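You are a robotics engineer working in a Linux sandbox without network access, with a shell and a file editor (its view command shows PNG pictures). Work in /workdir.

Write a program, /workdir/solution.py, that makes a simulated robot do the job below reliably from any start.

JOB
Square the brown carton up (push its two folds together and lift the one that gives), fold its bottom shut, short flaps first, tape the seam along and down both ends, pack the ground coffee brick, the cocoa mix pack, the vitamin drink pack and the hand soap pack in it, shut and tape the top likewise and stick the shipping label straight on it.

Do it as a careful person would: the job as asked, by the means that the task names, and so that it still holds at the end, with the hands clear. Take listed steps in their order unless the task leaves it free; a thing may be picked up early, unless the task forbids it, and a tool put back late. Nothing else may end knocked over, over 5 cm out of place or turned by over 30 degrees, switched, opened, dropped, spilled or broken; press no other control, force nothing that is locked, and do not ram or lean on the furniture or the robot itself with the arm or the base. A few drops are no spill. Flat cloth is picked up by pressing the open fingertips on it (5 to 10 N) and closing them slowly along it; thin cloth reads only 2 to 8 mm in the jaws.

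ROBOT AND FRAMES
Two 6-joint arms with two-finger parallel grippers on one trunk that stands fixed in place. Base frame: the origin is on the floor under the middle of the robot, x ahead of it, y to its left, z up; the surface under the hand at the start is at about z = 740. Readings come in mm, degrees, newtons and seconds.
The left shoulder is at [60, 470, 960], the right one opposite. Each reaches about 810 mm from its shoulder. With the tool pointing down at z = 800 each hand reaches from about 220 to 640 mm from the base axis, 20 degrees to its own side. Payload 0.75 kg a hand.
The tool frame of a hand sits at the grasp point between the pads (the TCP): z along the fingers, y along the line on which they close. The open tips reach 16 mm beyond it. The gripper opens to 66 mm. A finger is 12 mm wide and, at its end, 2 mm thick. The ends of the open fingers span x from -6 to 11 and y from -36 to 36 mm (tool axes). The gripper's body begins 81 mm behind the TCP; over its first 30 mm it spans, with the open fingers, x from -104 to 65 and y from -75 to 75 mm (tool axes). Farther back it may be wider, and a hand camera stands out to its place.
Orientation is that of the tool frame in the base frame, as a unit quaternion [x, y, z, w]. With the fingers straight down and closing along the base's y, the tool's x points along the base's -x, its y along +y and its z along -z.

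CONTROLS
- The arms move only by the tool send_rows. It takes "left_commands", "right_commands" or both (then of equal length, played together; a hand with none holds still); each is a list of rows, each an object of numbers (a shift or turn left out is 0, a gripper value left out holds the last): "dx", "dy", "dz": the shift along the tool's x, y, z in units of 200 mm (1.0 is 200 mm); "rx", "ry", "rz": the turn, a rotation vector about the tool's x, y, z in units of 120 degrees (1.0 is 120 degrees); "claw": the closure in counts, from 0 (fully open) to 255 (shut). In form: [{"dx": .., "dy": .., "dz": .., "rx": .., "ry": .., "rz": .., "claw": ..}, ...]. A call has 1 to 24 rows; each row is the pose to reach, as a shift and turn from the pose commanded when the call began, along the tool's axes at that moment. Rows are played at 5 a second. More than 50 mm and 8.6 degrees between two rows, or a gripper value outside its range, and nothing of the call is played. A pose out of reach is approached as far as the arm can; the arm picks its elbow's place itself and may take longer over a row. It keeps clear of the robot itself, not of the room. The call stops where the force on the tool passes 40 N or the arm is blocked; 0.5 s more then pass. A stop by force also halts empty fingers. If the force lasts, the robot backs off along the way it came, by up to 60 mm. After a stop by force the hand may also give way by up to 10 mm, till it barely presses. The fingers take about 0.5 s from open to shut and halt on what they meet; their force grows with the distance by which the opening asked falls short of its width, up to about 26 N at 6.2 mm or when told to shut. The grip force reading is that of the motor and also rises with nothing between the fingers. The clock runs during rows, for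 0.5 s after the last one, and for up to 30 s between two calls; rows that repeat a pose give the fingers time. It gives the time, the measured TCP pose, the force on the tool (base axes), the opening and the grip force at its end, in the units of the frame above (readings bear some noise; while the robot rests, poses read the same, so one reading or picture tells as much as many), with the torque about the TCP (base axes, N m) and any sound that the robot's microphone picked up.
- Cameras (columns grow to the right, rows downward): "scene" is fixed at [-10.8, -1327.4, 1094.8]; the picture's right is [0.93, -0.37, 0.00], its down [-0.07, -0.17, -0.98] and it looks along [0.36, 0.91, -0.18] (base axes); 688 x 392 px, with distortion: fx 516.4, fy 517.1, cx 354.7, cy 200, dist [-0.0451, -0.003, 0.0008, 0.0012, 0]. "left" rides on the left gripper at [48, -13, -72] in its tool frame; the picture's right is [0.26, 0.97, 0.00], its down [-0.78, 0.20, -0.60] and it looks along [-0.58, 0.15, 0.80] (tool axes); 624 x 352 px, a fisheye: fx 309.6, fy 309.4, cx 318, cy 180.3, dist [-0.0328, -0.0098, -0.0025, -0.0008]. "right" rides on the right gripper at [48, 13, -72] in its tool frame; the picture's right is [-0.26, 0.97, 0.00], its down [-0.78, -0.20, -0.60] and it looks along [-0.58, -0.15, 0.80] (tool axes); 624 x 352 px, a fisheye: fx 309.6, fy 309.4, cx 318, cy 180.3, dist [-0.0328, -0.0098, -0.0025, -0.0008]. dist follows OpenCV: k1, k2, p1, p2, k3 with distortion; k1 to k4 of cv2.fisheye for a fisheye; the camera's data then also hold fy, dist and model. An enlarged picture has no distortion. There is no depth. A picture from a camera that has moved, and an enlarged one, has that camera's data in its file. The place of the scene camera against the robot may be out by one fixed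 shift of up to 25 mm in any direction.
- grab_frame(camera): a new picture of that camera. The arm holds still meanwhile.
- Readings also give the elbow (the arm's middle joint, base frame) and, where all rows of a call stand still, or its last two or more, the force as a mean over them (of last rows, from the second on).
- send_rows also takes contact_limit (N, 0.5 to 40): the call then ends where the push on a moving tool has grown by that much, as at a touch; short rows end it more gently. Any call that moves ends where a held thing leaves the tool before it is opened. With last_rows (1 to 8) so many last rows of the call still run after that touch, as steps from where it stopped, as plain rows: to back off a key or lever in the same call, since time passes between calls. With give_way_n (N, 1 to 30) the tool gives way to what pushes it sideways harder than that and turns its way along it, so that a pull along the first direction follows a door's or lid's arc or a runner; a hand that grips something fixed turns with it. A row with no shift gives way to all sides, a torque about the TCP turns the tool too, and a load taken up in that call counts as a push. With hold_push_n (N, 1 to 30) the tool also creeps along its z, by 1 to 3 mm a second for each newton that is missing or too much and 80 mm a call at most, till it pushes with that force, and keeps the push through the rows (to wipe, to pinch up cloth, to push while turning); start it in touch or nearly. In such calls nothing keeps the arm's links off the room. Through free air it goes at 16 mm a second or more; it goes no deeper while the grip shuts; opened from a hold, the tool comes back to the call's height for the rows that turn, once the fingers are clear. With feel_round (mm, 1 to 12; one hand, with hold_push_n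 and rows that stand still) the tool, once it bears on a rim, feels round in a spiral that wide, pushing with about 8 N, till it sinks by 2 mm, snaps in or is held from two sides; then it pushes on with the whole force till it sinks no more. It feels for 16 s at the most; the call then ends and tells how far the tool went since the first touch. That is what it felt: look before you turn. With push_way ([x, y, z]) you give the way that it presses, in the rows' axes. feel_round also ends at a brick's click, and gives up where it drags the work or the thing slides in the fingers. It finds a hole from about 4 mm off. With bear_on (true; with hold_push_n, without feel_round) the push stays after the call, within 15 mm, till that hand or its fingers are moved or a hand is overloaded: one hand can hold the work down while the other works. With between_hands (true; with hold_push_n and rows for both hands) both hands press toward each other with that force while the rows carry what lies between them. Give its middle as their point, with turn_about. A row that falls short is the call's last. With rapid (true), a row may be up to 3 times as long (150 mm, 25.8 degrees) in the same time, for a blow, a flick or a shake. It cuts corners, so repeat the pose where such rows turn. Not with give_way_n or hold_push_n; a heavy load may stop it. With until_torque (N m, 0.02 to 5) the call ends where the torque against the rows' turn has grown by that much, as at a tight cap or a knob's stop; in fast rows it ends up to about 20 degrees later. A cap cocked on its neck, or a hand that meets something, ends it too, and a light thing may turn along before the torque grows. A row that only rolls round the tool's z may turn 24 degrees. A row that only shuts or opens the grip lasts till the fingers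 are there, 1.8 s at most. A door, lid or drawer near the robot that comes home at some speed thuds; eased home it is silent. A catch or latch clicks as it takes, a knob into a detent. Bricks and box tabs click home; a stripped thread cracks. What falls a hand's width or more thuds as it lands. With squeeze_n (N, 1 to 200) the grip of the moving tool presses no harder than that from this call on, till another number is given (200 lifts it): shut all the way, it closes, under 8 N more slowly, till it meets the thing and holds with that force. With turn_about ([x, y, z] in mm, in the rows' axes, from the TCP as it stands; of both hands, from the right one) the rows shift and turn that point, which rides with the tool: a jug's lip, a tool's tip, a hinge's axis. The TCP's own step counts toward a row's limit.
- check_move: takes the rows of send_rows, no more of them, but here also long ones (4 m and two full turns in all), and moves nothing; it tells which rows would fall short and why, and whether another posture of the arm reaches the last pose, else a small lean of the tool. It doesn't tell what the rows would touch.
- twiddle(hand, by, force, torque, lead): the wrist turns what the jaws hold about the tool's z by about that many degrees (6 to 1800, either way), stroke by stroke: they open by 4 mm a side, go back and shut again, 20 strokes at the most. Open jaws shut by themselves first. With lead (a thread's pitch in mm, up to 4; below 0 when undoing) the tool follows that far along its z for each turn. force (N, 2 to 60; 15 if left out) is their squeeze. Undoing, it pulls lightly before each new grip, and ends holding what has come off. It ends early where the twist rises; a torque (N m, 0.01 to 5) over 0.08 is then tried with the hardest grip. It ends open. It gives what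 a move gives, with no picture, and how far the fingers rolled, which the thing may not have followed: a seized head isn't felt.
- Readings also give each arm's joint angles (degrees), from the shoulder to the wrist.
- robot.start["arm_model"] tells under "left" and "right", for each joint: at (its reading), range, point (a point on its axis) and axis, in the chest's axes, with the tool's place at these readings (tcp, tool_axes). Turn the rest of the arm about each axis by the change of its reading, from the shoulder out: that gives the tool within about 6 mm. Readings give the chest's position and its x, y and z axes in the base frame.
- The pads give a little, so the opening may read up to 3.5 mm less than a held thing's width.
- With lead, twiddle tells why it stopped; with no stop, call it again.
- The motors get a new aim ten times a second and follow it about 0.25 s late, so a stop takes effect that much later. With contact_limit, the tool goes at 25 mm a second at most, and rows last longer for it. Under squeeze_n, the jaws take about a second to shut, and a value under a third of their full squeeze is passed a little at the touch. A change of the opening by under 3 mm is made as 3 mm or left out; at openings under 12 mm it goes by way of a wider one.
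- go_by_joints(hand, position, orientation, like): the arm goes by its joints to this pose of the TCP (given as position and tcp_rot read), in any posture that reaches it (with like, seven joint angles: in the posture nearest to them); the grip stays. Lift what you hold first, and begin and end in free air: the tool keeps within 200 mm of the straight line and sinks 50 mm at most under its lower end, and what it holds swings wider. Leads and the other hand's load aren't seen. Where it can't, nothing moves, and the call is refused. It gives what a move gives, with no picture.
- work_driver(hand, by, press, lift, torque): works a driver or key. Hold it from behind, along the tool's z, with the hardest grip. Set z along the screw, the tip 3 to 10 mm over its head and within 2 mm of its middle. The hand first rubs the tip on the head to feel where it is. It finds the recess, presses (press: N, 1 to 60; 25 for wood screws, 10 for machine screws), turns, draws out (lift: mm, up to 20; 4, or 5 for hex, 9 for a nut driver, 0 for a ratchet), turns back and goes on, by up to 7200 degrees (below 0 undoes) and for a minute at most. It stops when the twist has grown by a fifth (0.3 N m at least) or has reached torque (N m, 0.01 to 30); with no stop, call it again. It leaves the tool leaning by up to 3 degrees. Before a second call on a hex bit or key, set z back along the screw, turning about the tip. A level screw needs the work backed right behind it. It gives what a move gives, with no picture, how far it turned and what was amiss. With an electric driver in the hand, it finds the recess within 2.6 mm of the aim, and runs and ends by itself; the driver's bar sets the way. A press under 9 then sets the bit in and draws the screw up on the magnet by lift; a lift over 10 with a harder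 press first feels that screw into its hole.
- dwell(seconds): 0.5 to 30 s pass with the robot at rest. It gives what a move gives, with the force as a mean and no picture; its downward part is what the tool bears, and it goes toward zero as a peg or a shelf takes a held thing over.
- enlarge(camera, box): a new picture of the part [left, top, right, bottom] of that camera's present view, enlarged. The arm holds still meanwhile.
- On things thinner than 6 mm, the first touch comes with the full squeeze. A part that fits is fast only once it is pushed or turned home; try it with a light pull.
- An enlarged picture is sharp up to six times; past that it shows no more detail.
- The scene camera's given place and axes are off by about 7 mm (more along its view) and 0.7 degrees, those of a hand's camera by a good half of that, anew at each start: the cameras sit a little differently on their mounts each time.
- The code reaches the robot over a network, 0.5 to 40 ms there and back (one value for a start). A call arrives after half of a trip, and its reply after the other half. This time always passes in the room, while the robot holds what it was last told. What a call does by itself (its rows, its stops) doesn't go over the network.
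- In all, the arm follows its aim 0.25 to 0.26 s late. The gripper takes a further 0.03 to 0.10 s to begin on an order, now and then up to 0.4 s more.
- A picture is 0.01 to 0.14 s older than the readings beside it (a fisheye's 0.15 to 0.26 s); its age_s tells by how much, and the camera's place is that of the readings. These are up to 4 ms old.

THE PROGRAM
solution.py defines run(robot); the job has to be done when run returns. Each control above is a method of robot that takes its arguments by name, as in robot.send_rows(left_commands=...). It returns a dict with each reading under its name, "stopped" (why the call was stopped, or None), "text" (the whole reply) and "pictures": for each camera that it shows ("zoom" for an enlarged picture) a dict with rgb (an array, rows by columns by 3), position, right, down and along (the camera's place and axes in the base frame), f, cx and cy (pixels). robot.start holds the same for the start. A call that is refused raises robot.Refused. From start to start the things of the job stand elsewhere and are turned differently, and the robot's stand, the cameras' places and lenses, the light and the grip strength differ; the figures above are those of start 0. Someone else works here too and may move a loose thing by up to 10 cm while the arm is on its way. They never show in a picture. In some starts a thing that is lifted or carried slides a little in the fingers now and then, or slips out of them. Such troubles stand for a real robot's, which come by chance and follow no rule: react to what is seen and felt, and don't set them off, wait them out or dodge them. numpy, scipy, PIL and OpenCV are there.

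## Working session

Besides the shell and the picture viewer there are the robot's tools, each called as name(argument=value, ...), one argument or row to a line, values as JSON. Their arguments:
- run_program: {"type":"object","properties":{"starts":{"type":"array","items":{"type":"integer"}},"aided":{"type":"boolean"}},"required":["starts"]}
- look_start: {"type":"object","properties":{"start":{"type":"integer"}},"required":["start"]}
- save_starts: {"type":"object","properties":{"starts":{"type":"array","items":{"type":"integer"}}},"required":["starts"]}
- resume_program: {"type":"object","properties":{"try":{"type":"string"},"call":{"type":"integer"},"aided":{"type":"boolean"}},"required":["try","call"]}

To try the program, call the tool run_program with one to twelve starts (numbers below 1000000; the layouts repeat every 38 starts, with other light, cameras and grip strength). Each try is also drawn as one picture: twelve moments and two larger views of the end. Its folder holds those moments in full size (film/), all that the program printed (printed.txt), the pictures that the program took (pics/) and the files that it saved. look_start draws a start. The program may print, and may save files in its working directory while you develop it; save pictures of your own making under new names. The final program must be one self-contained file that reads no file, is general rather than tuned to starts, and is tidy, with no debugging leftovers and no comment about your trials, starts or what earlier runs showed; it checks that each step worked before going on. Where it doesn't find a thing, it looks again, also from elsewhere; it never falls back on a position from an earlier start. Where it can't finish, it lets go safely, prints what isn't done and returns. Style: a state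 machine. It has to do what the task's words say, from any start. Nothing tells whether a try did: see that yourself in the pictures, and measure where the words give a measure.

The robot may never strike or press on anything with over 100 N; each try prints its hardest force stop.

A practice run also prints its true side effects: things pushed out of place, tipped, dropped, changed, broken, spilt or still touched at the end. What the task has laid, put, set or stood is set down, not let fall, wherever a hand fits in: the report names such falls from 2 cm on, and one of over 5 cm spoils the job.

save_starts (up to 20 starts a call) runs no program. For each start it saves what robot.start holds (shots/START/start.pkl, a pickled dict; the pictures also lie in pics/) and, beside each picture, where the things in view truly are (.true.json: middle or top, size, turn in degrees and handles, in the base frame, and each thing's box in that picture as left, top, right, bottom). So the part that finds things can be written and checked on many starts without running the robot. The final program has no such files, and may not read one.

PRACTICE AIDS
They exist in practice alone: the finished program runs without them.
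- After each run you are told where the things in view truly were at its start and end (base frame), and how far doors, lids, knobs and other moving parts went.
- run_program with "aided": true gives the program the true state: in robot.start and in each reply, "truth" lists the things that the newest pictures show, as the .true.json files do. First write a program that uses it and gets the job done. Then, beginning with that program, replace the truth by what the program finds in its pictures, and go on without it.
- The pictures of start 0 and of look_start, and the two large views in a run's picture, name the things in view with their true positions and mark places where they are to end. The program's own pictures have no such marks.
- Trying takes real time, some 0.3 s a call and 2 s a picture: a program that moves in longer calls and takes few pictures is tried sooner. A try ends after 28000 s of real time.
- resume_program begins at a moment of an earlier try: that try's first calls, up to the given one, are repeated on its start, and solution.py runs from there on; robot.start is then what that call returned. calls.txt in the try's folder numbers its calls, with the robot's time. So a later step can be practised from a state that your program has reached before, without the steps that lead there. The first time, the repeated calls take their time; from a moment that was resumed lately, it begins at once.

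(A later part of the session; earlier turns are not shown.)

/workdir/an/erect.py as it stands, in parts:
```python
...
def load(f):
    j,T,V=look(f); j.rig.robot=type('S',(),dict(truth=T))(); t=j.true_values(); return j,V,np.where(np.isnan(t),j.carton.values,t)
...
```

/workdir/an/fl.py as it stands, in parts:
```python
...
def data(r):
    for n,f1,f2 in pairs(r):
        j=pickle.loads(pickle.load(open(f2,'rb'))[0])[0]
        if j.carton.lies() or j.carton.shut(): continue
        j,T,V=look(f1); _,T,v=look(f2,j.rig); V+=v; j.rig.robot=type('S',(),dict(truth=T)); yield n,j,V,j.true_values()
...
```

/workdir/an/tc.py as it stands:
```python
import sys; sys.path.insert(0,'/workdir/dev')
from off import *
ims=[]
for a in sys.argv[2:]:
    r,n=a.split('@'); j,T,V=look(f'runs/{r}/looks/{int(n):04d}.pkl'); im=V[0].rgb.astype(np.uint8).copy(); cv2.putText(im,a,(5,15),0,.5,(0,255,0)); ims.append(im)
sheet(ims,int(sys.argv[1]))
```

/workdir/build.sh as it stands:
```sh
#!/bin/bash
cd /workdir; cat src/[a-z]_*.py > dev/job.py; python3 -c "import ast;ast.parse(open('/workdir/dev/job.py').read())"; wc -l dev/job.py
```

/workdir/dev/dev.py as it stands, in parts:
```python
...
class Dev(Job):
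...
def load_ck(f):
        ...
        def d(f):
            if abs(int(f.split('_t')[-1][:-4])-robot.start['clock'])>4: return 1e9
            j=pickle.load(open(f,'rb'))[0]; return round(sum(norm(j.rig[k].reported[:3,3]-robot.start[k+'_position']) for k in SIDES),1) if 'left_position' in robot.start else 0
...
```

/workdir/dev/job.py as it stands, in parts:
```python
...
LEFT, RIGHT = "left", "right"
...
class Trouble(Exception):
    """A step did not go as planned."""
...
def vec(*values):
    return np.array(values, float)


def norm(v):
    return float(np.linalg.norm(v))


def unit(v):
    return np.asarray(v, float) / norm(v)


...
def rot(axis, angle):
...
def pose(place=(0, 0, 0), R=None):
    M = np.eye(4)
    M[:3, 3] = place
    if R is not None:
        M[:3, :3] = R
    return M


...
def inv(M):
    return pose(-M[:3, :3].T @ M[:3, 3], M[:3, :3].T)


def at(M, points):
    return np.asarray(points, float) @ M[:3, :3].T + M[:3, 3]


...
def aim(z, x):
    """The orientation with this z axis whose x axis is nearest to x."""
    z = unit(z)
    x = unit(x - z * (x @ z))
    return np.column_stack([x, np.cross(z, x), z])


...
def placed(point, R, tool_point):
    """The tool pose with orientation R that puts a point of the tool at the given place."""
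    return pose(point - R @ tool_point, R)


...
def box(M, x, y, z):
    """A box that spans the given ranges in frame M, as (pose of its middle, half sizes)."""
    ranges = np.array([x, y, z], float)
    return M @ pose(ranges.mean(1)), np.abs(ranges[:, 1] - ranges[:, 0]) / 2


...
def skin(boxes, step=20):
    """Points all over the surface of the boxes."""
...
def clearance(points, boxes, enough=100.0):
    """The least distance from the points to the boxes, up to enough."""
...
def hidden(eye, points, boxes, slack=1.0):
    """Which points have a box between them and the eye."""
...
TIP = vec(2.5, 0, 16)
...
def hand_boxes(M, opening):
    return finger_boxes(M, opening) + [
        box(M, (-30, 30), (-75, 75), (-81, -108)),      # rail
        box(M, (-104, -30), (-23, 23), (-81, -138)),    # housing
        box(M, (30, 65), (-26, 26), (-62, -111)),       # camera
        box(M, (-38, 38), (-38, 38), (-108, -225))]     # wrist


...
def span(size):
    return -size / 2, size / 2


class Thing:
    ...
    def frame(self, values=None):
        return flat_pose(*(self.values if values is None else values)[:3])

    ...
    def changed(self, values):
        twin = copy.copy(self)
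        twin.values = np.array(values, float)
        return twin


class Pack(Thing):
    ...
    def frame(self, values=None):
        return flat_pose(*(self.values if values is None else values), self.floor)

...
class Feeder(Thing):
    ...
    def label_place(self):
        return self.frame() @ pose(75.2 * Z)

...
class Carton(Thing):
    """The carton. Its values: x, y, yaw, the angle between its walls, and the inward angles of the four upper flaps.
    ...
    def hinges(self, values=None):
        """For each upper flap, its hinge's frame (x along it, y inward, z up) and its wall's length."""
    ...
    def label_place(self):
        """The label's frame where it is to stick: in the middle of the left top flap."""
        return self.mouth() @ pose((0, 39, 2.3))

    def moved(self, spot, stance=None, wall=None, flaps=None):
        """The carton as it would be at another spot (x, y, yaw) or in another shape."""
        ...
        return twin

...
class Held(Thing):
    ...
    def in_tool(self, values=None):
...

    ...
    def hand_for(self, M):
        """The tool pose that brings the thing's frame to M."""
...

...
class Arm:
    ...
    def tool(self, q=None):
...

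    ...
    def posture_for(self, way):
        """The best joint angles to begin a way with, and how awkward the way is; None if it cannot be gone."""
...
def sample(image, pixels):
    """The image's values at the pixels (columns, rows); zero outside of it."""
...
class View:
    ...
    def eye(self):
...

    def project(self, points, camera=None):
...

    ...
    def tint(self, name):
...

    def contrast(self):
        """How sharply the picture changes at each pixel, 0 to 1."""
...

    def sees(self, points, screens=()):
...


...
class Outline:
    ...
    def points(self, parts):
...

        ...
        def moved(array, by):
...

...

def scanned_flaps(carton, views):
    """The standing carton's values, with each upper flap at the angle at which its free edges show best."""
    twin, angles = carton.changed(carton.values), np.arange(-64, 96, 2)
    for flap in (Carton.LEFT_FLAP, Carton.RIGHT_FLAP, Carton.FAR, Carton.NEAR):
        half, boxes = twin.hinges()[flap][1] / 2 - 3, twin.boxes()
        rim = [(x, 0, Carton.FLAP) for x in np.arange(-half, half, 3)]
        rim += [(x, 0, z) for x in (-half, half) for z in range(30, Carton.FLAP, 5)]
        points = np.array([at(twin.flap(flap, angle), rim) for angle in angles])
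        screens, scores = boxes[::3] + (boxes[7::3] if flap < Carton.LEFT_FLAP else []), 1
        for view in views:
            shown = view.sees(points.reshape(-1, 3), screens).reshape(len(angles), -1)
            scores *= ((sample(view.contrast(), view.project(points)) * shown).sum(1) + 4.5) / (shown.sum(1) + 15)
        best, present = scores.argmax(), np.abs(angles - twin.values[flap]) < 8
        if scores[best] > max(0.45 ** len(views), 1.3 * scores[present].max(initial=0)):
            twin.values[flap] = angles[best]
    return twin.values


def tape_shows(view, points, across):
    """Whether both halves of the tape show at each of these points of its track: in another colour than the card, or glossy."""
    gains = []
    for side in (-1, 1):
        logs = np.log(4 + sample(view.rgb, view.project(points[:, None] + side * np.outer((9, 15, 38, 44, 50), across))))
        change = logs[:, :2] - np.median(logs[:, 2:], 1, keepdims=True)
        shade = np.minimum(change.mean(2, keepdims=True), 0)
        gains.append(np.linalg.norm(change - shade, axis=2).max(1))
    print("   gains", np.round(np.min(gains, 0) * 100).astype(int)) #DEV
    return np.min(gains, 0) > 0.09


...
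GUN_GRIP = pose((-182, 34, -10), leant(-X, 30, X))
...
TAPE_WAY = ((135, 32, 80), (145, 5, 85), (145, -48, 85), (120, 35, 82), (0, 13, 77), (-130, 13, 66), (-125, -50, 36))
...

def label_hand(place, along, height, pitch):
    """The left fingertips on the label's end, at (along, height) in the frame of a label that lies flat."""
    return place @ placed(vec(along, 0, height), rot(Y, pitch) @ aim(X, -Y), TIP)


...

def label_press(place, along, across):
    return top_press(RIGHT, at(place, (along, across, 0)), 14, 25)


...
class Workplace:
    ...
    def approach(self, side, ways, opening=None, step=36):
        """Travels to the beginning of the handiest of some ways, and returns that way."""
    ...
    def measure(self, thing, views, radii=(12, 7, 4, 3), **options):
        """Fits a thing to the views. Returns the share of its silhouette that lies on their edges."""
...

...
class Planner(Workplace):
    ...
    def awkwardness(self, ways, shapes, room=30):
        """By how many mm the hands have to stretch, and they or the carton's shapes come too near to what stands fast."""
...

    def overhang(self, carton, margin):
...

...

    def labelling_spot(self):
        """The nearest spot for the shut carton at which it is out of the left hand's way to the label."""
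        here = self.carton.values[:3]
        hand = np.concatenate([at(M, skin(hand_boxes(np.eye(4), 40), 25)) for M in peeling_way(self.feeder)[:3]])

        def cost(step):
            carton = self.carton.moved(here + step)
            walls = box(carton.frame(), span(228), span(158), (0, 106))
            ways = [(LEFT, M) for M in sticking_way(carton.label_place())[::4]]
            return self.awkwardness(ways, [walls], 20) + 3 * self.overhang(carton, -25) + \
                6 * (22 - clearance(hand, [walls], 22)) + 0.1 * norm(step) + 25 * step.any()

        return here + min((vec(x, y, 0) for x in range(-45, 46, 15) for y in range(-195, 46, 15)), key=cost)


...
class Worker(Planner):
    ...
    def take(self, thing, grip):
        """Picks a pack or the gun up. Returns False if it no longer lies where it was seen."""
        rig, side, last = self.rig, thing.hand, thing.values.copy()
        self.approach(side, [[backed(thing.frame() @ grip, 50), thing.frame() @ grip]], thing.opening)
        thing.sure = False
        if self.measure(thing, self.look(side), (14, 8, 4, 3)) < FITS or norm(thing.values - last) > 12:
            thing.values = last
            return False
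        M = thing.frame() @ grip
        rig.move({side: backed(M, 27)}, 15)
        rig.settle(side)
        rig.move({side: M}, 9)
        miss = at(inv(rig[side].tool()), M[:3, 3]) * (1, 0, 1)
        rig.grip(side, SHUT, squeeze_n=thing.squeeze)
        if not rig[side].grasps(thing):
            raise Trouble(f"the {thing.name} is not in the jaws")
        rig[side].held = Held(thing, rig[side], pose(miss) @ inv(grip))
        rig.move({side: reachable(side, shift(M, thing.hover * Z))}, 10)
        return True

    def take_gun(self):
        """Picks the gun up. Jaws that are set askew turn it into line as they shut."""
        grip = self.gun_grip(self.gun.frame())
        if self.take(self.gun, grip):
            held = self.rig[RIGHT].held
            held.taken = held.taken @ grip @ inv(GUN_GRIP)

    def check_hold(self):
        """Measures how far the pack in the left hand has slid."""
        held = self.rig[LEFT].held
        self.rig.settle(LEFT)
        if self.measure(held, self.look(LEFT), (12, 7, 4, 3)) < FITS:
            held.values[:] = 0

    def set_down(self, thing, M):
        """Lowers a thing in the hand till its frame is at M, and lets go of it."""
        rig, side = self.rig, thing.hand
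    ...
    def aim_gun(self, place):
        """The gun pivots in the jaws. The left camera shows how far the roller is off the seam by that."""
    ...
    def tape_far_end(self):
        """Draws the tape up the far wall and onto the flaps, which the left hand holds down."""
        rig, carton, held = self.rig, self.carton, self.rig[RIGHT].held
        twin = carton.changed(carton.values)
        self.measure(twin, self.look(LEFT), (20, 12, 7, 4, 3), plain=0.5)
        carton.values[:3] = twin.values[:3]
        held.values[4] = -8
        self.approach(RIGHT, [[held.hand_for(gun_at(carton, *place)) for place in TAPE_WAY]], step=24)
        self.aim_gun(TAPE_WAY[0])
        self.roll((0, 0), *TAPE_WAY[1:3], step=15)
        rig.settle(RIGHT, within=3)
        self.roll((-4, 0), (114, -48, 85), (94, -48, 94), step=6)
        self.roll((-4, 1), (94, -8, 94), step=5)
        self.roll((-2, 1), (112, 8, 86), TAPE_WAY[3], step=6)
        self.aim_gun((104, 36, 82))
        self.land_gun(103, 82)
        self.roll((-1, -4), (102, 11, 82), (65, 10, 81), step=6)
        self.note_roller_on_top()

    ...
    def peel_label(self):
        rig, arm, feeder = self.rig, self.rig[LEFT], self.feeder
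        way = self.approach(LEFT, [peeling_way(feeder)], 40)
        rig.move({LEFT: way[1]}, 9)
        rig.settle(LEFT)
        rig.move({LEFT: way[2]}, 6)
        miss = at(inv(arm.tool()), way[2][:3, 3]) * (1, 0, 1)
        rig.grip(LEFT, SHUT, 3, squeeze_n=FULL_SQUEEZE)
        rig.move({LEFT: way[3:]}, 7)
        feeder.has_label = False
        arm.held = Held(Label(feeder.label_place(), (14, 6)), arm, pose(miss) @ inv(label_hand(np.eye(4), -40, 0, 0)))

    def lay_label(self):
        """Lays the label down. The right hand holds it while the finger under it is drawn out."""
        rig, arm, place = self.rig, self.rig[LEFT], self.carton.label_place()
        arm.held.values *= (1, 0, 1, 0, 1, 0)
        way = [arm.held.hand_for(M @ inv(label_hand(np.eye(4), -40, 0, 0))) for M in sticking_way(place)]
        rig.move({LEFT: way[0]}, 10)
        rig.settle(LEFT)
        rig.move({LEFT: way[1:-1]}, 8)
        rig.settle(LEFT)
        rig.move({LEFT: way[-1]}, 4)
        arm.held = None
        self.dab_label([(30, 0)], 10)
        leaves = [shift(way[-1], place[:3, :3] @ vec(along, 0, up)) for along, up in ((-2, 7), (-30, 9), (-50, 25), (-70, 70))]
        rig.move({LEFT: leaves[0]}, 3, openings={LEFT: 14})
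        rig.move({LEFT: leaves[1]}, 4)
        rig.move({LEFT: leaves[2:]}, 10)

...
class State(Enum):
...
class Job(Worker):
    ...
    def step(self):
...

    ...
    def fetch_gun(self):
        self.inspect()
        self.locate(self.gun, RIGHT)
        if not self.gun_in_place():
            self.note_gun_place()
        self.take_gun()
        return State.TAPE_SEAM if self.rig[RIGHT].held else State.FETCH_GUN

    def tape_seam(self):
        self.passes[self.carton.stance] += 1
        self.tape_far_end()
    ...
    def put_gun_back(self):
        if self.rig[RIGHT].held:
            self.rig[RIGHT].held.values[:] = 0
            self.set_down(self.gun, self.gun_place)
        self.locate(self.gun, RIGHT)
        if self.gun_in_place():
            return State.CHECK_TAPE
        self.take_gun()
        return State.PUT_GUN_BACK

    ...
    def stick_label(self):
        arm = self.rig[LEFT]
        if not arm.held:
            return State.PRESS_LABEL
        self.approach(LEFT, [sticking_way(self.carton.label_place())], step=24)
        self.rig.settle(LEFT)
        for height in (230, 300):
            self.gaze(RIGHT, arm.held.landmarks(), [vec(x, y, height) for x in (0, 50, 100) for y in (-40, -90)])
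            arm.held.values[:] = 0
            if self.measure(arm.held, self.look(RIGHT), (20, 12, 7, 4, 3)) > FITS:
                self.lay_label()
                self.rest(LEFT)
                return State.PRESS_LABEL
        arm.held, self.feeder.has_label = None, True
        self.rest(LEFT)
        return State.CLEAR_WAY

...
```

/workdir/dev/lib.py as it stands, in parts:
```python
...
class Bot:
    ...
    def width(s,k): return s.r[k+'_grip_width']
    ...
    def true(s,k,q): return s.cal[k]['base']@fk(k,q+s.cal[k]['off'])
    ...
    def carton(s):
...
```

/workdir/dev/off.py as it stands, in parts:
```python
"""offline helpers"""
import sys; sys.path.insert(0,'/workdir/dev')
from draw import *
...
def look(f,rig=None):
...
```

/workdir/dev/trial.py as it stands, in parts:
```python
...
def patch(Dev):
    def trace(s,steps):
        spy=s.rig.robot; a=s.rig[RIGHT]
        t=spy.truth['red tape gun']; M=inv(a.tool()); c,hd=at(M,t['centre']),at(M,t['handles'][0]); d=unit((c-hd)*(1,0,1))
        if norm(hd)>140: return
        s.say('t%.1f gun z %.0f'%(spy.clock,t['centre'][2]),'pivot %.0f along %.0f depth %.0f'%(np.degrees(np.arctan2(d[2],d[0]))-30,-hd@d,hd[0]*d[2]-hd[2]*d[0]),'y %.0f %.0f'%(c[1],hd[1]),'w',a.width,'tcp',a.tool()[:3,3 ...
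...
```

View /workdir/pics/s.png

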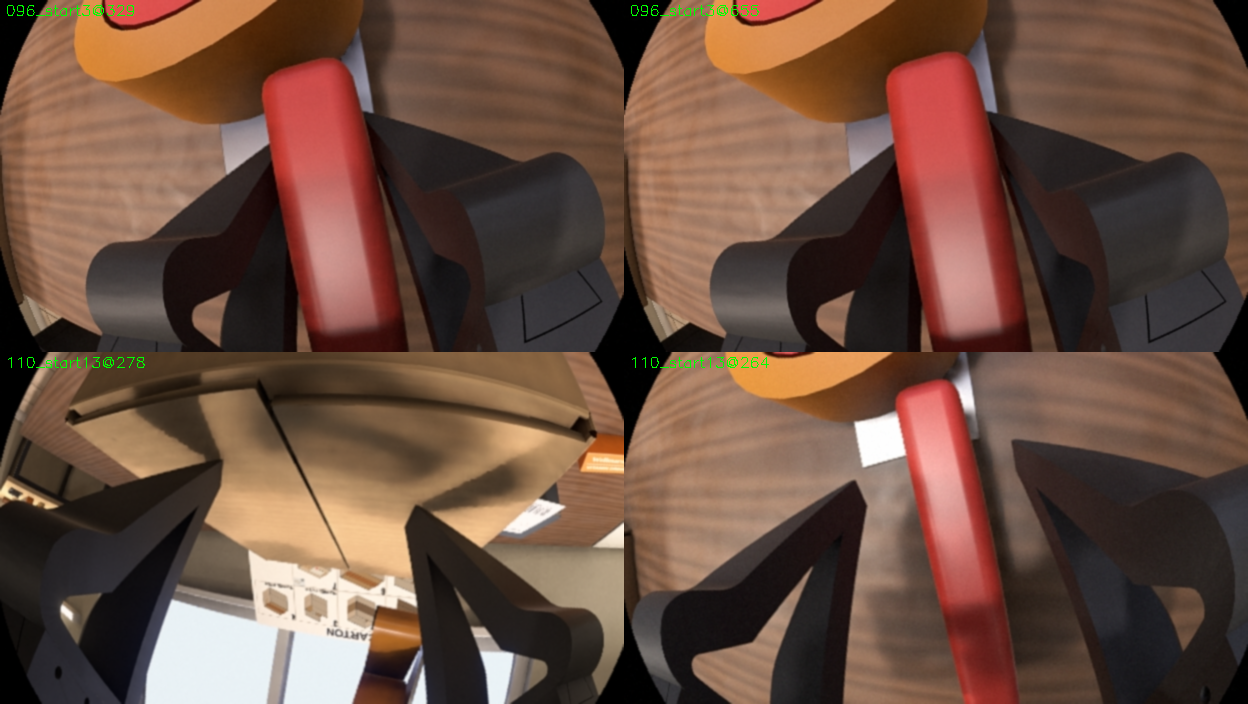

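```bash
cd /workdir; cat > an/ed1.py <<'EOF'
import sys; sys.path.insert(0,'an'); from sub import *
sub('d','def tape_shows(view, points, across):','''def handle_slide(view):
    """How far the held gun has slid toward its head, and toward the fingertips: by its red handle's end and width."""
    place, red = view.arm.tool() @ inv(GUN_GRIP), view.tint("red")
    eye, (x, y, _) = at(inv(place), view.eye()), GUN_GRIP[:3, 3]

    def red_among(points):
        return points[sample(red, view.project(at(place, points))) > 0.5]

    across = [red_among(vec(x + step, y, 8) + np.outer(np.arange(-22, 22, 0.25), Y)) for step in (-9, -6, -3)]
    scale = 22 / max(np.median([np.ptp(line[:, 1]) if len(line) else 0 for line in across]), 13)
    end = red_among(vec(x, y - 8, 8) + np.outer(np.arange(0, 45, 0.5), X))[:, 0].max(initial=x)
    return eye[0] + scale * (end - eye[0]) + 165, (scale - 1) * (eye[2] - 8)


def tape_shows(view, points, across):''')
EOF
python3 an/ed1.py; ./build.sh; cat > an/hs.py <<'EOF'
import sys; sys.path.insert(0,'/workdir/dev')
from off import *
import re
for f in sorted(sum((glob.glob(f'runs/{r}*/looks/*') for r in sys.argv[1:]),[])):
    b,meta=pickle.load(open(f,'rb'))
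    if meta[0]['side']!='right' or b.count(b'Held')==0: continue
    try: j,T,V=look(f)
    except Exception as e: continue
    a=j.rig[RIGHT]
    if not a.held or a.held.name!='tape gun': continue
    t=T['red tape gun']; M=inv(a.tool()); c,hd=at(M,t['centre']),at(M,t['handles'][0]); d=unit((c-hd)*(1,0,1))
    print(f[5:-4].replace('/looks/','@'),'pivot %.0f true %.0f %.0f'%(np.degrees(np.arctan2(d[2],d[0]))-30,53+hd@d,10-(hd[0]*d[2]-hd[2]*d[0])),'seen',np.round(handle_slide(V[0])))
EOF
python3 an/hs.py 092 096 | paste - -
```

```text
2718 dev/job.py
092_start0@0330 pivot 17 true 9 -4 seen [ 7. -8.]	092_start0@0650 pivot 18 true 10 -3 seen [ 8. -9.]
092_start1@0315 pivot 18 true 1 -2 seen [  3. -23.]	092_start1@0643 pivot 16 true 13 -4 seen [ 16. -10.]
092_start1@0718 pivot 18 true -0 -3 seen [ 6. -9.]	092_start4@0315 pivot 6 true 6 -1 seen [  2. -22.]
092_start4@0659 pivot 11 true 2 -2 seen [  1. -22.]	092_start5@0317 pivot 0 true 4 0 seen [ -3. -22.]
092_start5@0373 pivot 1 true 3 1 seen [ -5. -22.]	092_start5@0428 pivot 0 true 4 2 seen [ -4. -22.]
092_start5@0485 pivot -1 true 3 2 seen [ -5. -23.]	092_start5@0535 pivot -0 true 6 1 seen [ -2. -22.]
092_start6@0357 pivot 18 true 6 -2 seen [ 9. -7.]	092_start6@0685 pivot 18 true 5 -4 seen [  4. -22.]
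092_start6@0779 pivot 19 true 3 -3 seen [ 7. -7.]	092_start7@0309 pivot 14 true -2 1 seen [ 5. -3.]
092_start7@0635 pivot 12 true -2 -0 seen [ 5. -3.]	092_start8@0296 pivot 10 true 2 -1 seen [ 3. -7.]
092_start8@0610 pivot -4 true 1 1 seen [-1. -3.]	092_start8@0700 pivot 8 true 1 -0 seen [ 2. -6.]
096_start10@0417 pivot 18 true 8 -4 seen [  8. -10.]	096_start10@0509 pivot 18 true 10 -3 seen [  6. -20.]
096_start10@0598 pivot 18 true 9 -4 seen [  5. -21.]	096_start12@0352 pivot -0 true -2 1 seen [-1. -3.]
096_start12@0701 pivot 10 true -1 0 seen [ -0. -29.]	096_start2@0349 pivot 2 true 5 1 seen [ 2. -4.]
096_start3@0329 pivot 14 true 3 -3 seen [  3. -23.]	096_start3@0655 pivot 16 true 5 -3 seen [  4. -25.]
096_start5@0308 pivot 12 true 9 -3 seen [  6. -14.]	096_start5@0402 pivot 6 true 11 -2 seen [  2. -23.]
096_start9@0302 pivot 19 true 6 -1 seen [  5. -16.]	096_start9@0394 pivot 19 true 5 -0 seen [  4. -16.]
096_start9@0483 pivot 19 true 5 -1 seen [  4. -16.]	096_start9@0579 pivot 18 true 3 -0 seen [  3. -16.]
096_start9@0902 pivot 17 true 11 -3 seen [  8. -21.]	096_start9@0995 pivot 19 true 4 -1 seen [  4. -17.]
096_start9@1142 pivot 16 true 10 -4 seen [ 11. -11.]	
```

```bash
cd /workdir; cat > an/ed1.py <<'EOF'
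import sys; sys.path.insert(0,'an'); from sub import *
sub('d','''    place, red = view.arm.tool() @ inv(GUN_GRIP), view.tint("red")
''','''    place, red = view.arm.tool() @ inv(GUN_GRIP), view.tint("red") * (view.rgb[..., 0] - view.rgb[..., 1])
''')
sub('d','''        return points[sample(red, view.project(at(place, points))) > 0.5]
''','''        profile = sample(red, view.project(at(place, points)))
        return points[profile > max(20, 0.4 * profile.max())]
''')
EOF
python3 an/ed1.py; ./build.sh; python3 an/hs.py 092 096 | sed 's/.*pivot//' | paste - - - - 
```

```text
2719 dev/job.py
 17 true 9 -4 seen [ 8. -8.]	 18 true 10 -3 seen [ 8. -7.]	 18 true 1 -2 seen [ 9. -5.]	 16 true 13 -4 seen [17. -7.]
 18 true -0 -3 seen [ 6. -6.]	 6 true 6 -1 seen [ 7. -3.]	 11 true 2 -2 seen [ 4. -4.]	 0 true 4 0 seen [-0. -1.]
 1 true 3 1 seen [-2. -1.]	 0 true 4 2 seen [-1.  1.]	 -1 true 3 2 seen [-2.  1.]	 -0 true 6 1 seen [ 1. -1.]
 18 true 6 -2 seen [10. -5.]	 18 true 5 -4 seen [ 9. -7.]	 19 true 3 -3 seen [ 7. -5.]	 14 true -2 1 seen [ 5. -1.]
 12 true -2 -0 seen [ 5. -2.]	 10 true 2 -1 seen [ 4. -4.]	 -4 true 1 1 seen [-1.  0.]	 8 true 1 -0 seen [ 2. -3.]
 18 true 8 -4 seen [ 9. -7.]	 18 true 10 -3 seen [11. -6.]	 18 true 9 -4 seen [ 9. -6.]	 -0 true -2 1 seen [-1. -1.]
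 10 true -1 0 seen [ 4. -3.]	 2 true 5 1 seen [ 2. -2.]	 14 true 3 -3 seen [ 8. -4.]	 16 true 5 -3 seen [10. -4.]
 12 true 9 -3 seen [ 8. -5.]	 6 true 11 -2 seen [ 8. -3.]	 19 true 6 -1 seen [ 8. -6.]	 19 true 5 -0 seen [ 7. -5.]
 19 true 5 -1 seen [ 7. -6.]	 18 true 3 -0 seen [ 5. -5.]	 17 true 11 -3 seen [13. -8.]	 19 true 4 -1 seen [ 6. -6.]
 16 true 10 -4 seen [12. -8.]			
```

```bash
cd /workdir; cat > an/ed1.py <<'EOF'
import sys; sys.path.insert(0,'an'); from sub import *
sub('h','''            held.taken = held.taken @ grip @ inv(GUN_GRIP)
''','''            held.taken = held.taken @ grip @ inv(GUN_GRIP)

    def gun_sits_well(self):
        """Whether the gun still sits in the jaws as it was taken. If not, notes how far it has slid."""
        along, down = handle_slide(self.look(RIGHT)[0])
        print("   slide", round(along), round(down)) #DEV
        if along < 20 and down < 8:
            return True
        self.rig[RIGHT].held.taken = inv(GUN_GRIP) @ pose((along, 0, -down))
        return False
''')
sub('h','''        self.aim_gun(TAPE_WAY[0])
''','''        if not self.gun_sits_well():
            raise Trouble("the gun has slid in the jaws")
        self.aim_gun(TAPE_WAY[0])
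''')
sub('i','''        self.take_gun()
        return State.TAPE_SEAM if self.rig[RIGHT].held else State.FETCH_GUN
''','''        self.take_gun()
        if self.rig[RIGHT].held and not self.gun_sits_well():
            self.set_down(self.gun, self.gun_place)
        return State.TAPE_SEAM if self.rig[RIGHT].held else State.FETCH_GUN
''')
sub('i','''            self.rig[RIGHT].held.values[:] = 0
            self.set_down(self.gun, self.gun_place)
''','''            self.rig[RIGHT].held.values[:] = 0
            self.gun_sits_well()
            self.set_down(self.gun, self.gun_place)
''')
sub('d','''    twin, angles = carton.changed(carton.values), np.arange(-64, 96, 2)
    for flap in (Carton.LEFT_FLAP, Carton.RIGHT_FLAP, Carton.FAR, Carton.NEAR):
''','''    twin = carton.changed(carton.values)
    for flap in (Carton.LEFT_FLAP, Carton.RIGHT_FLAP, Carton.FAR, Carton.NEAR):
        angles = np.arange(-50, 92 if flap < Carton.LEFT_FLAP else 62, 2)
''')
EOF
python3 an/ed1.py; ./build.sh; ls -t an | head -12 | tr '\n' ' '; cat dev/off.py; python3 - <<'EOF'
import sys; sys.path.insert(0,'/workdir/dev')
from off import *
j,T,V=look('runs/096_start3/looks/0329.pkl'); v=V[0]; v.tints['red']=np.ones(v.rgb.shape[:2],np.float32); v.rgb[...,0]=200; v.rgb[...,1]=0
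place=v.arm.tool()@inv(GUN_GRIP); P=vec(-182,26,8)+np.outer(np.arange(0,60,3),X); print(v.project(at(place,P))[:,1].round())
EOF
```

```text
2734 dev/job.py
ed1.py hs.py sf.py cl1.py fl3.py fl2.py fl.py sum.py dry.py t7.py t6.py t5.py """offline helpers"""
import sys; sys.path.insert(0,'/workdir/dev')
from draw import *
import dev, pickle, glob, time, os
np.set_printoptions(precision=1,suppress=True,linewidth=190)
def look(f,rig=None):
    b,meta=pickle.load(open(f,'rb')); j,truth=pickle.loads(b); d=os.path.dirname(os.path.dirname(f)); V=[]
    if rig is not None:
        for k in SIDES: rig[k].q=j.rig[k].q; rig[k].width=j.rig[k].width; rig[k].opening=j.rig[k].opening; rig[k].held=j.rig[k].held
    for m in meta:
        V.append(View(dict(m,rgb=cv2.imdecode(m['png'],1)),rig or j.rig,m['side']))
    return j,truth,V
def survey(d,n=8):
    F=sorted(glob.glob(f'/workdir/runs/{d}/looks/*.pkl'))[:n]; j,T,V=look(F[0])
    for f in F[1:]: _,T,v=look(f,j.rig); V+=v
    for k in SIDES: j.rig[k].card=card_chroma([v for v in V if v.arm.side==k])
    return j,T,V
from dev import true_place, i_
[170. 157. 144. 131. 119. 106.  93.  81.  69.  57.  45.  34.  23.  12.   2.  -7. -17. -26. -34. -42.]
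```

```bash
cd /workdir; cat an/fl3.py; python3 an/tc.py 2 110_start14@482 110_start14@485
```

```text
import sys; sys.path.insert(0,'/workdir/dev'); sys.path.insert(0,'/workdir/an')
from fl import *
D=pickle.load(open('/tmp/fl.pkl','rb'))
for r in sys.argv[1:]:
    for n,j,V,t in data(r):
        tw=j.carton.changed(D[r,n][0])
        for v,jt in zip(V,D[r,n][2]): v.jitter=jt
        t0=time.time(); val=scanned_flaps(tw,V); dt=time.time()-t0
        if (val!=tw.values).any() or np.nanmax(np.abs(val-t)[4:])>10:
            a=tw.values.copy(); tw.values=val; sh=Job.measure(j,tw,V,plain=0.15); print(r[4:],n,'true',i_(np.nan_to_num(t)),'fit',i_(a[4:]),'scan',i_(val[4:]),'refit',i_(tw.values),'%.2f->%.2f'%(D[r,n][1],sh),'%.1fs'%dt)
```

View /workdir/pics/s.png

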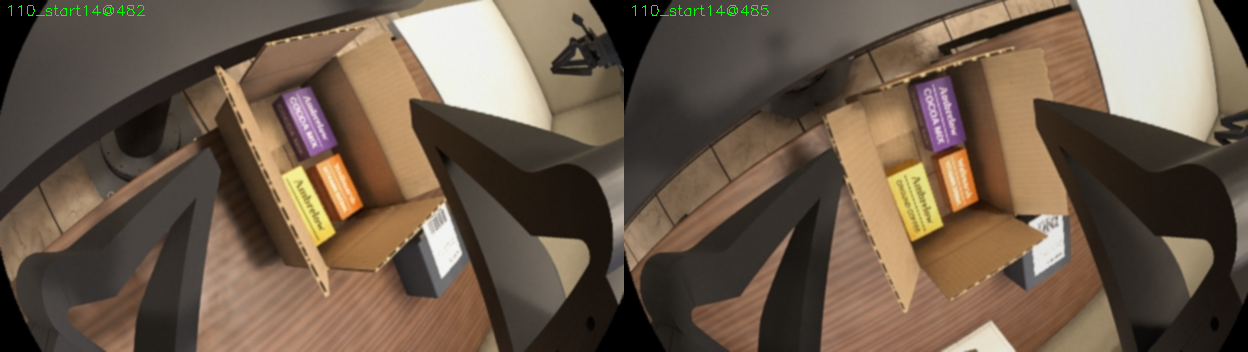

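```bash
cd /workdir; cat an/fl.py | head -30; cat > an/ed1.py <<'EOF'
import sys; sys.path.insert(0,'an'); from sub import *
cut('d','def scanned_flaps(carton, views):','def handle_slide(view):','''def flap_scores(carton, flap, angles, views):
    """For each angle of a flap: how well its free edges show, unless the card's colour speaks against that angle."""
    half, boxes = carton.hinges()[flap][1] / 2 - 3, carton.boxes()
    rim = [(x, 0, Carton.FLAP) for x in np.arange(-half, half, 3)]
    rim += [(x, 0, z) for x in (-half, half) for z in range(30, Carton.FLAP, 5)]
    face = list(itertools.product(np.linspace(8 - half, half - 8, 9), [0], range(8, Carton.FLAP, 12)))
    frames, own = np.array([carton.flap(flap, angle) for angle in angles]), 3 * (flap - Carton.FAR) + 1
    screens, edges, cover = boxes[::3] + (boxes[7::3] if flap < Carton.LEFT_FLAP else []), 1, 0
    rims, faces = (np.array([at(M, points) for M in frames]) for points in (rim, face))
    for view in views:
        shown = view.sees(rims.reshape(-1, 3), screens).reshape(len(angles), -1)
        edges *= ((sample(view.contrast(), view.project(rims)) * shown).sum(1) + 4.5) / (shown.sum(1) + 15)
        eye, points = view.eye(), faces.reshape(-1, 3)
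        backed = hidden(eye, eye + 3 * (points - eye), boxes[:own] + boxes[own + 1:])
        gains = (sample(view.tint("card"), view.project(points)) - np.where(backed, 1, 0.5)) * view.sees(points, screens)
        cover += gains.reshape(len(angles), -1).mean(1) * np.abs(frames[:, :3, 1] @ unit(eye - faces.mean((0, 1))))
    return edges * (cover > cover.max() - 0.25)


def scanned_flaps(carton, views):
    """The standing carton's values, with each upper flap at another angle if it shows clearly better there."""
    twin = carton.changed(carton.values)
    for flap in (Carton.LEFT_FLAP, Carton.RIGHT_FLAP, Carton.FAR, Carton.NEAR):
        angles = np.arange(-46, 92 if flap < Carton.LEFT_FLAP else 62, 2)
        scores = flap_scores(twin, flap, angles, views)
        present = scores[np.abs(angles - twin.values[flap]) < 8].max(initial=0)
        if scores.max() > 1.3 * present and (scores.max() > 0.45 ** len(views) or present == 0):
            twin.values[flap] = angles[scores.argmax()]
    return twin.values


''')
EOF
python3 an/ed1.py; ./build.sh
```

```text
import sys; sys.path.insert(0,'/workdir/dev')
from off import *
def pairs(r):
    F=sorted(glob.glob(f'runs/{r}/looks/*')); L=[int(l.split()[0]) for l in open(f'runs/{r}/out.txt') if ' insp ' in l]
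    for n in L:
        i=[k for k,f in enumerate(F) if int(f[-8:-4])==n][0]; yield n,F[i-1],F[i]
def data(r):
    for n,f1,f2 in pairs(r):
        j=pickle.loads(pickle.load(open(f2,'rb'))[0])[0]
        if j.carton.lies() or j.carton.shut(): continue
        j,T,V=look(f1); _,T,v=look(f2,j.rig); V+=v; j.rig.robot=type('S',(),dict(truth=T)); yield n,j,V,j.true_values()
def scan(c,flap,V,angles):
    S=[]
    for a in angles:
        tw=c.changed(c.values); tw.values[flap]=a; good=tot=0
        for v in V:
            o=Outline(v,tw,[],6); m=o.owner==3*(flap-4)+1
            if not m.any(): continue
            for k in ('pixels','normals'): setattr(o,k,getattr(o,k)[m])
            off,f=o.edges(3,0.5); g=(f&(np.abs(off)<2)); good+=g.sum(); tot+=m.sum()
        S.append((good,tot))
    return np.array(S)
if __name__=='__main__':
  A=np.arange(-20,96,4)
  for r in sys.argv[1:]:
    for n,j,V,t in data(r):
        c=j.carton; tw=c.changed(c.values); sh=Job.measure(j,tw,V,(30,20,12,7,4,3),plain=0.15)
        if sh<0.55: tw=c.changed(search(c,V)); sh=Job.measure(j,tw,V,(30,20,12,7,4,3),plain=0.15)
        o=''
        for fl in (4,5):
2746 dev/job.py
```

```bash
cd /workdir; cat > an/fl4.py <<'EOF'
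import sys; sys.path.insert(0,'/workdir/dev'); sys.path.insert(0,'/workdir/an')
from fl import *
from multiprocessing import Pool
def one(r):
    o=[]; k=0
    for n,j,V,t in data(r):
        c=j.carton; t=np.where(np.isnan(t),c.values,t)
        if np.abs(t[:2]-c.values[:2]).max()>200: continue
        tw=c.changed(t); Job.measure(j,tw,V,(12,7,4,3),plain=0.15); k+=1
        for name,fl in (('true',tw.values[4:]),('fold',(70,70,48,48)),('open',(0,0,-33,-33))):
            u=tw.changed(np.r_[tw.values[:4],fl]); val=scanned_flaps(u,V)
            if np.abs(val-t)[4:].max()>14: o.append(f"{r[4:]} {n} {c.stance[:4]} from {name} true {i_(t[4:])} got {i_(val[4:])}")
    return r,k,o
if __name__=='__main__':
    for r,k,o in Pool(2).imap(one,sys.argv[1:]):
        print(r,k,'bad',Counter(l.split()[4] for l in o)); print('\n'.join([l for l in o if 'from true' in l][:6]+[l for l in o if 'from true' not in l][:3]))
EOF
time python3 an/fl4.py 110_start14 110_start16 110_start43 096_start1 110_start18 110_start15
```

```text
110_start14 21 bad Counter()

110_start16 20 bad Counter()

110_start43 14 bad Counter()

096_start1 9 bad Counter()

110_start18 20 bad Counter()

110_start15 20 bad Counter()

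real	0m54.760s
user	1m44.488s
sys	0m0.631s
```

```bash
cd /workdir; cat > an/ed1.py <<'EOF'
import sys; sys.path.insert(0,'an'); from sub import *
cut('e','def label_hand(place, along, height, pitch):','def label_press(place, along, across):','''def label_grip(twist):
    """The left hand's pose on the label's end, in the label's frame. It comes from aside by twist."""
    return placed(vec(-40, 0, 0), rot(Z, twist) @ aim(X, -Y), TIP)


def label_way(place, stages):
    """The label's frames while the fingertips on its end go through stages (along, height, pitch) over a place."""
    return [place @ pose((along, 0, height), rot(Y, pitch)) @ pose(40 * X) for along, height, pitch in stages]


def peeling_way(feeder, grip):
    """The jaws come nearly level over the label's free end, and draw it off upward."""
    stages = (-85, 14, 15), (-67, 6, 15), (-40, 0, 15), (-43, 14, 20), (-55, 50, 24), (-65, 115, 24)
    return [M @ grip for M in label_way(feeder.label_place(), stages)]


def sticking_way(carton, grip):
    """The label's hanging end touches first, and the rest of it is laid down toward the hand."""
    stages = (-12, 90, 24), (-14, 58, 24), (-24, 38, 24), (-33, 20, 24), (-39, 5, 24)
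    return [M @ grip for M in label_way(carton.label_place(), stages)]


''')
cut('g','    def labelling_spot(self):',None,'''    def peeling_grip(self):
        """The grip on the label with which the left hand can both peel it off and stick it on."""
        def cost(twist):
            ways = peeling_way(self.feeder, label_grip(twist)), sticking_way(self.carton, label_grip(twist))
            return sum((self.rig[LEFT].posture_for(way) or [1e4])[0] for way in ways) + 3 * abs(twist)

        return label_grip(min((0, -12, -24, -36, 12), key=cost))

    def labelling_spot(self):
        """The nearest spot for the shut carton at which it is out of the left hand's way to the label."""
        here, grip = self.carton.values[:3], self.peeling_grip()
        hand = np.concatenate([at(M, skin(hand_boxes(np.eye(4), 40), 25)) for M in peeling_way(self.feeder, grip)[:3]])

        def cost(step):
            carton = self.carton.moved(here + step)
            walls = box(carton.frame(), span(228), span(158), (0, 106))
            ways = [(LEFT, M) for M in sticking_way(carton, grip)[::4]]
            return self.awkwardness(ways, [walls], 20) + 3 * self.overhang(carton, -25) + \\
                6 * (22 - clearance(hand, [walls], 22)) + 0.1 * norm(step) + 25 * step.any()

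        return here + min((vec(x, y, 0) for x in range(-45, 46, 15) for y in range(-195, 46, 15)), key=cost)
''')
sub('h','''        way = self.approach(LEFT, [peeling_way(feeder)], 40)
''','''        grip = self.peeling_grip()
        way = self.approach(LEFT, [peeling_way(feeder, grip)], 40)
''')
sub('h','pose(miss) @ inv(label_hand(np.eye(4), -40, 0, 0)))','pose(miss) @ inv(grip))')
sub('h','''        way = [arm.held.hand_for(M @ inv(label_hand(np.eye(4), -40, 0, 0))) for M in sticking_way(place)]
''','''        way = sticking_way(self.carton, inv(arm.held.in_tool()))
''')
sub('i','[sticking_way(self.carton.label_place())]','[sticking_way(self.carton, inv(arm.held.taken))]')
EOF
python3 an/ed1.py; ./build.sh; cat > an/lb.py <<'EOF'
import sys; sys.path.insert(0,'/workdir/dev')
from off import *
j,T=dev.load_ck(sorted(glob.glob('runs/110_start17/ck/*FETCH_LABEL*'))[0]); a=j.rig[LEFT]; print(j.feeder.values,j.carton.values)
for tw in (12,0,-12,-24,-36): print(tw,int((a.posture_for(sticking_way(j.carton,label_grip(tw))) or [-1])[0]),end='; ')
print()
for x,y in ((525,-45),(525,185),(590,60),(660,-45),(660,90),(660,185)):
    o=[]
    for yaw in (-35,-18,0,18,35):
        j.feeder.values[:]=x,y,yaw
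        o.append(','.join(str(int((a.posture_for(peeling_way(j.feeder,label_grip(tw))) or [-1])[0])) for tw in (12,0,-12,-24,-36)))
    print(x,y,' | '.join(o))
EOF
python3 an/lb.py; python3 - <<'EOF'
import json,glob
for s in range(20):
    for f in glob.glob(f'/workdir/shots/{s}/pics/*scene.true.json'):
        T=json.load(open(f)); T=T if isinstance(T,list) else T.get('things',T)
        print([ (s,[int(v) for v in t['centre'][:2]],int(t['yaw']+90)) for t in T if t['name']=='shipping label'],end=' ')
EOF
```

```text
2761 dev/job.py
[606.8  65.   34.4] [ 373.2 -180.7  -20.9   92.2   90.    90.    90.    90. ]
12 274; 0 81; -12 52; -24 47; -36 52; 
525 -45 59,56,64,69,57 | 121,62,59,61,70 | -1,211,103,61,58 | -1,-1,-1,176,104 | -1,-1,-1,-1,-1
525 185 69,75,77,69,63 | 70,67,73,79,73 | 74,72,70,70,76 | 76,75,74,72,70 | 188,84,75,74,73
590 60 55,62,69,58,52 | 61,58,59,68,64 | 135,67,60,58,64 | -1,-1,114,62,60 | -1,-1,-1,201,106
660 -45 184,172,217,205,-1 | -1,-1,161,224,197 | -1,-1,-1,-1,220 | -1,-1,-1,-1,-1 | -1,-1,-1,-1,-1
660 90 52,75,62,61,114 | 58,51,68,68,57 | 184,91,54,53,63 | -1,-1,143,86,58 | -1,-1,-1,-1,135
660 185 61,70,61,54,85 | 54,56,67,65,58 | 60,57,54,61,72 | 192,88,59,57,57 | -1,-1,138,74,58
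[(0, [545, 0], 0)] [(1, [534, 83], -13)] [(2, [537, -42], -5)] [(3, [545, 50], 0)] [(4, [542, 39], 7)] [(5, [643, 143], 18)] [(6, [589, -33], -32)] [(7, [651, 111], -13)] [(8, [582, 77], -2)] [(9, [552, 179], 18)] [(10, [563, -12], 5)] [(11, [526, 96], 0)] [(12, [595, 150], 0)] [(13, [603, 86], -20)] [(14, [575, 182], -11)] [(15, [656, 88], -23)] [(16, [545, 171], -18)] [(17, [611, 62], 34)] [(18, [545, 100], 0)] [(19, [595, 150], 0)] 
```

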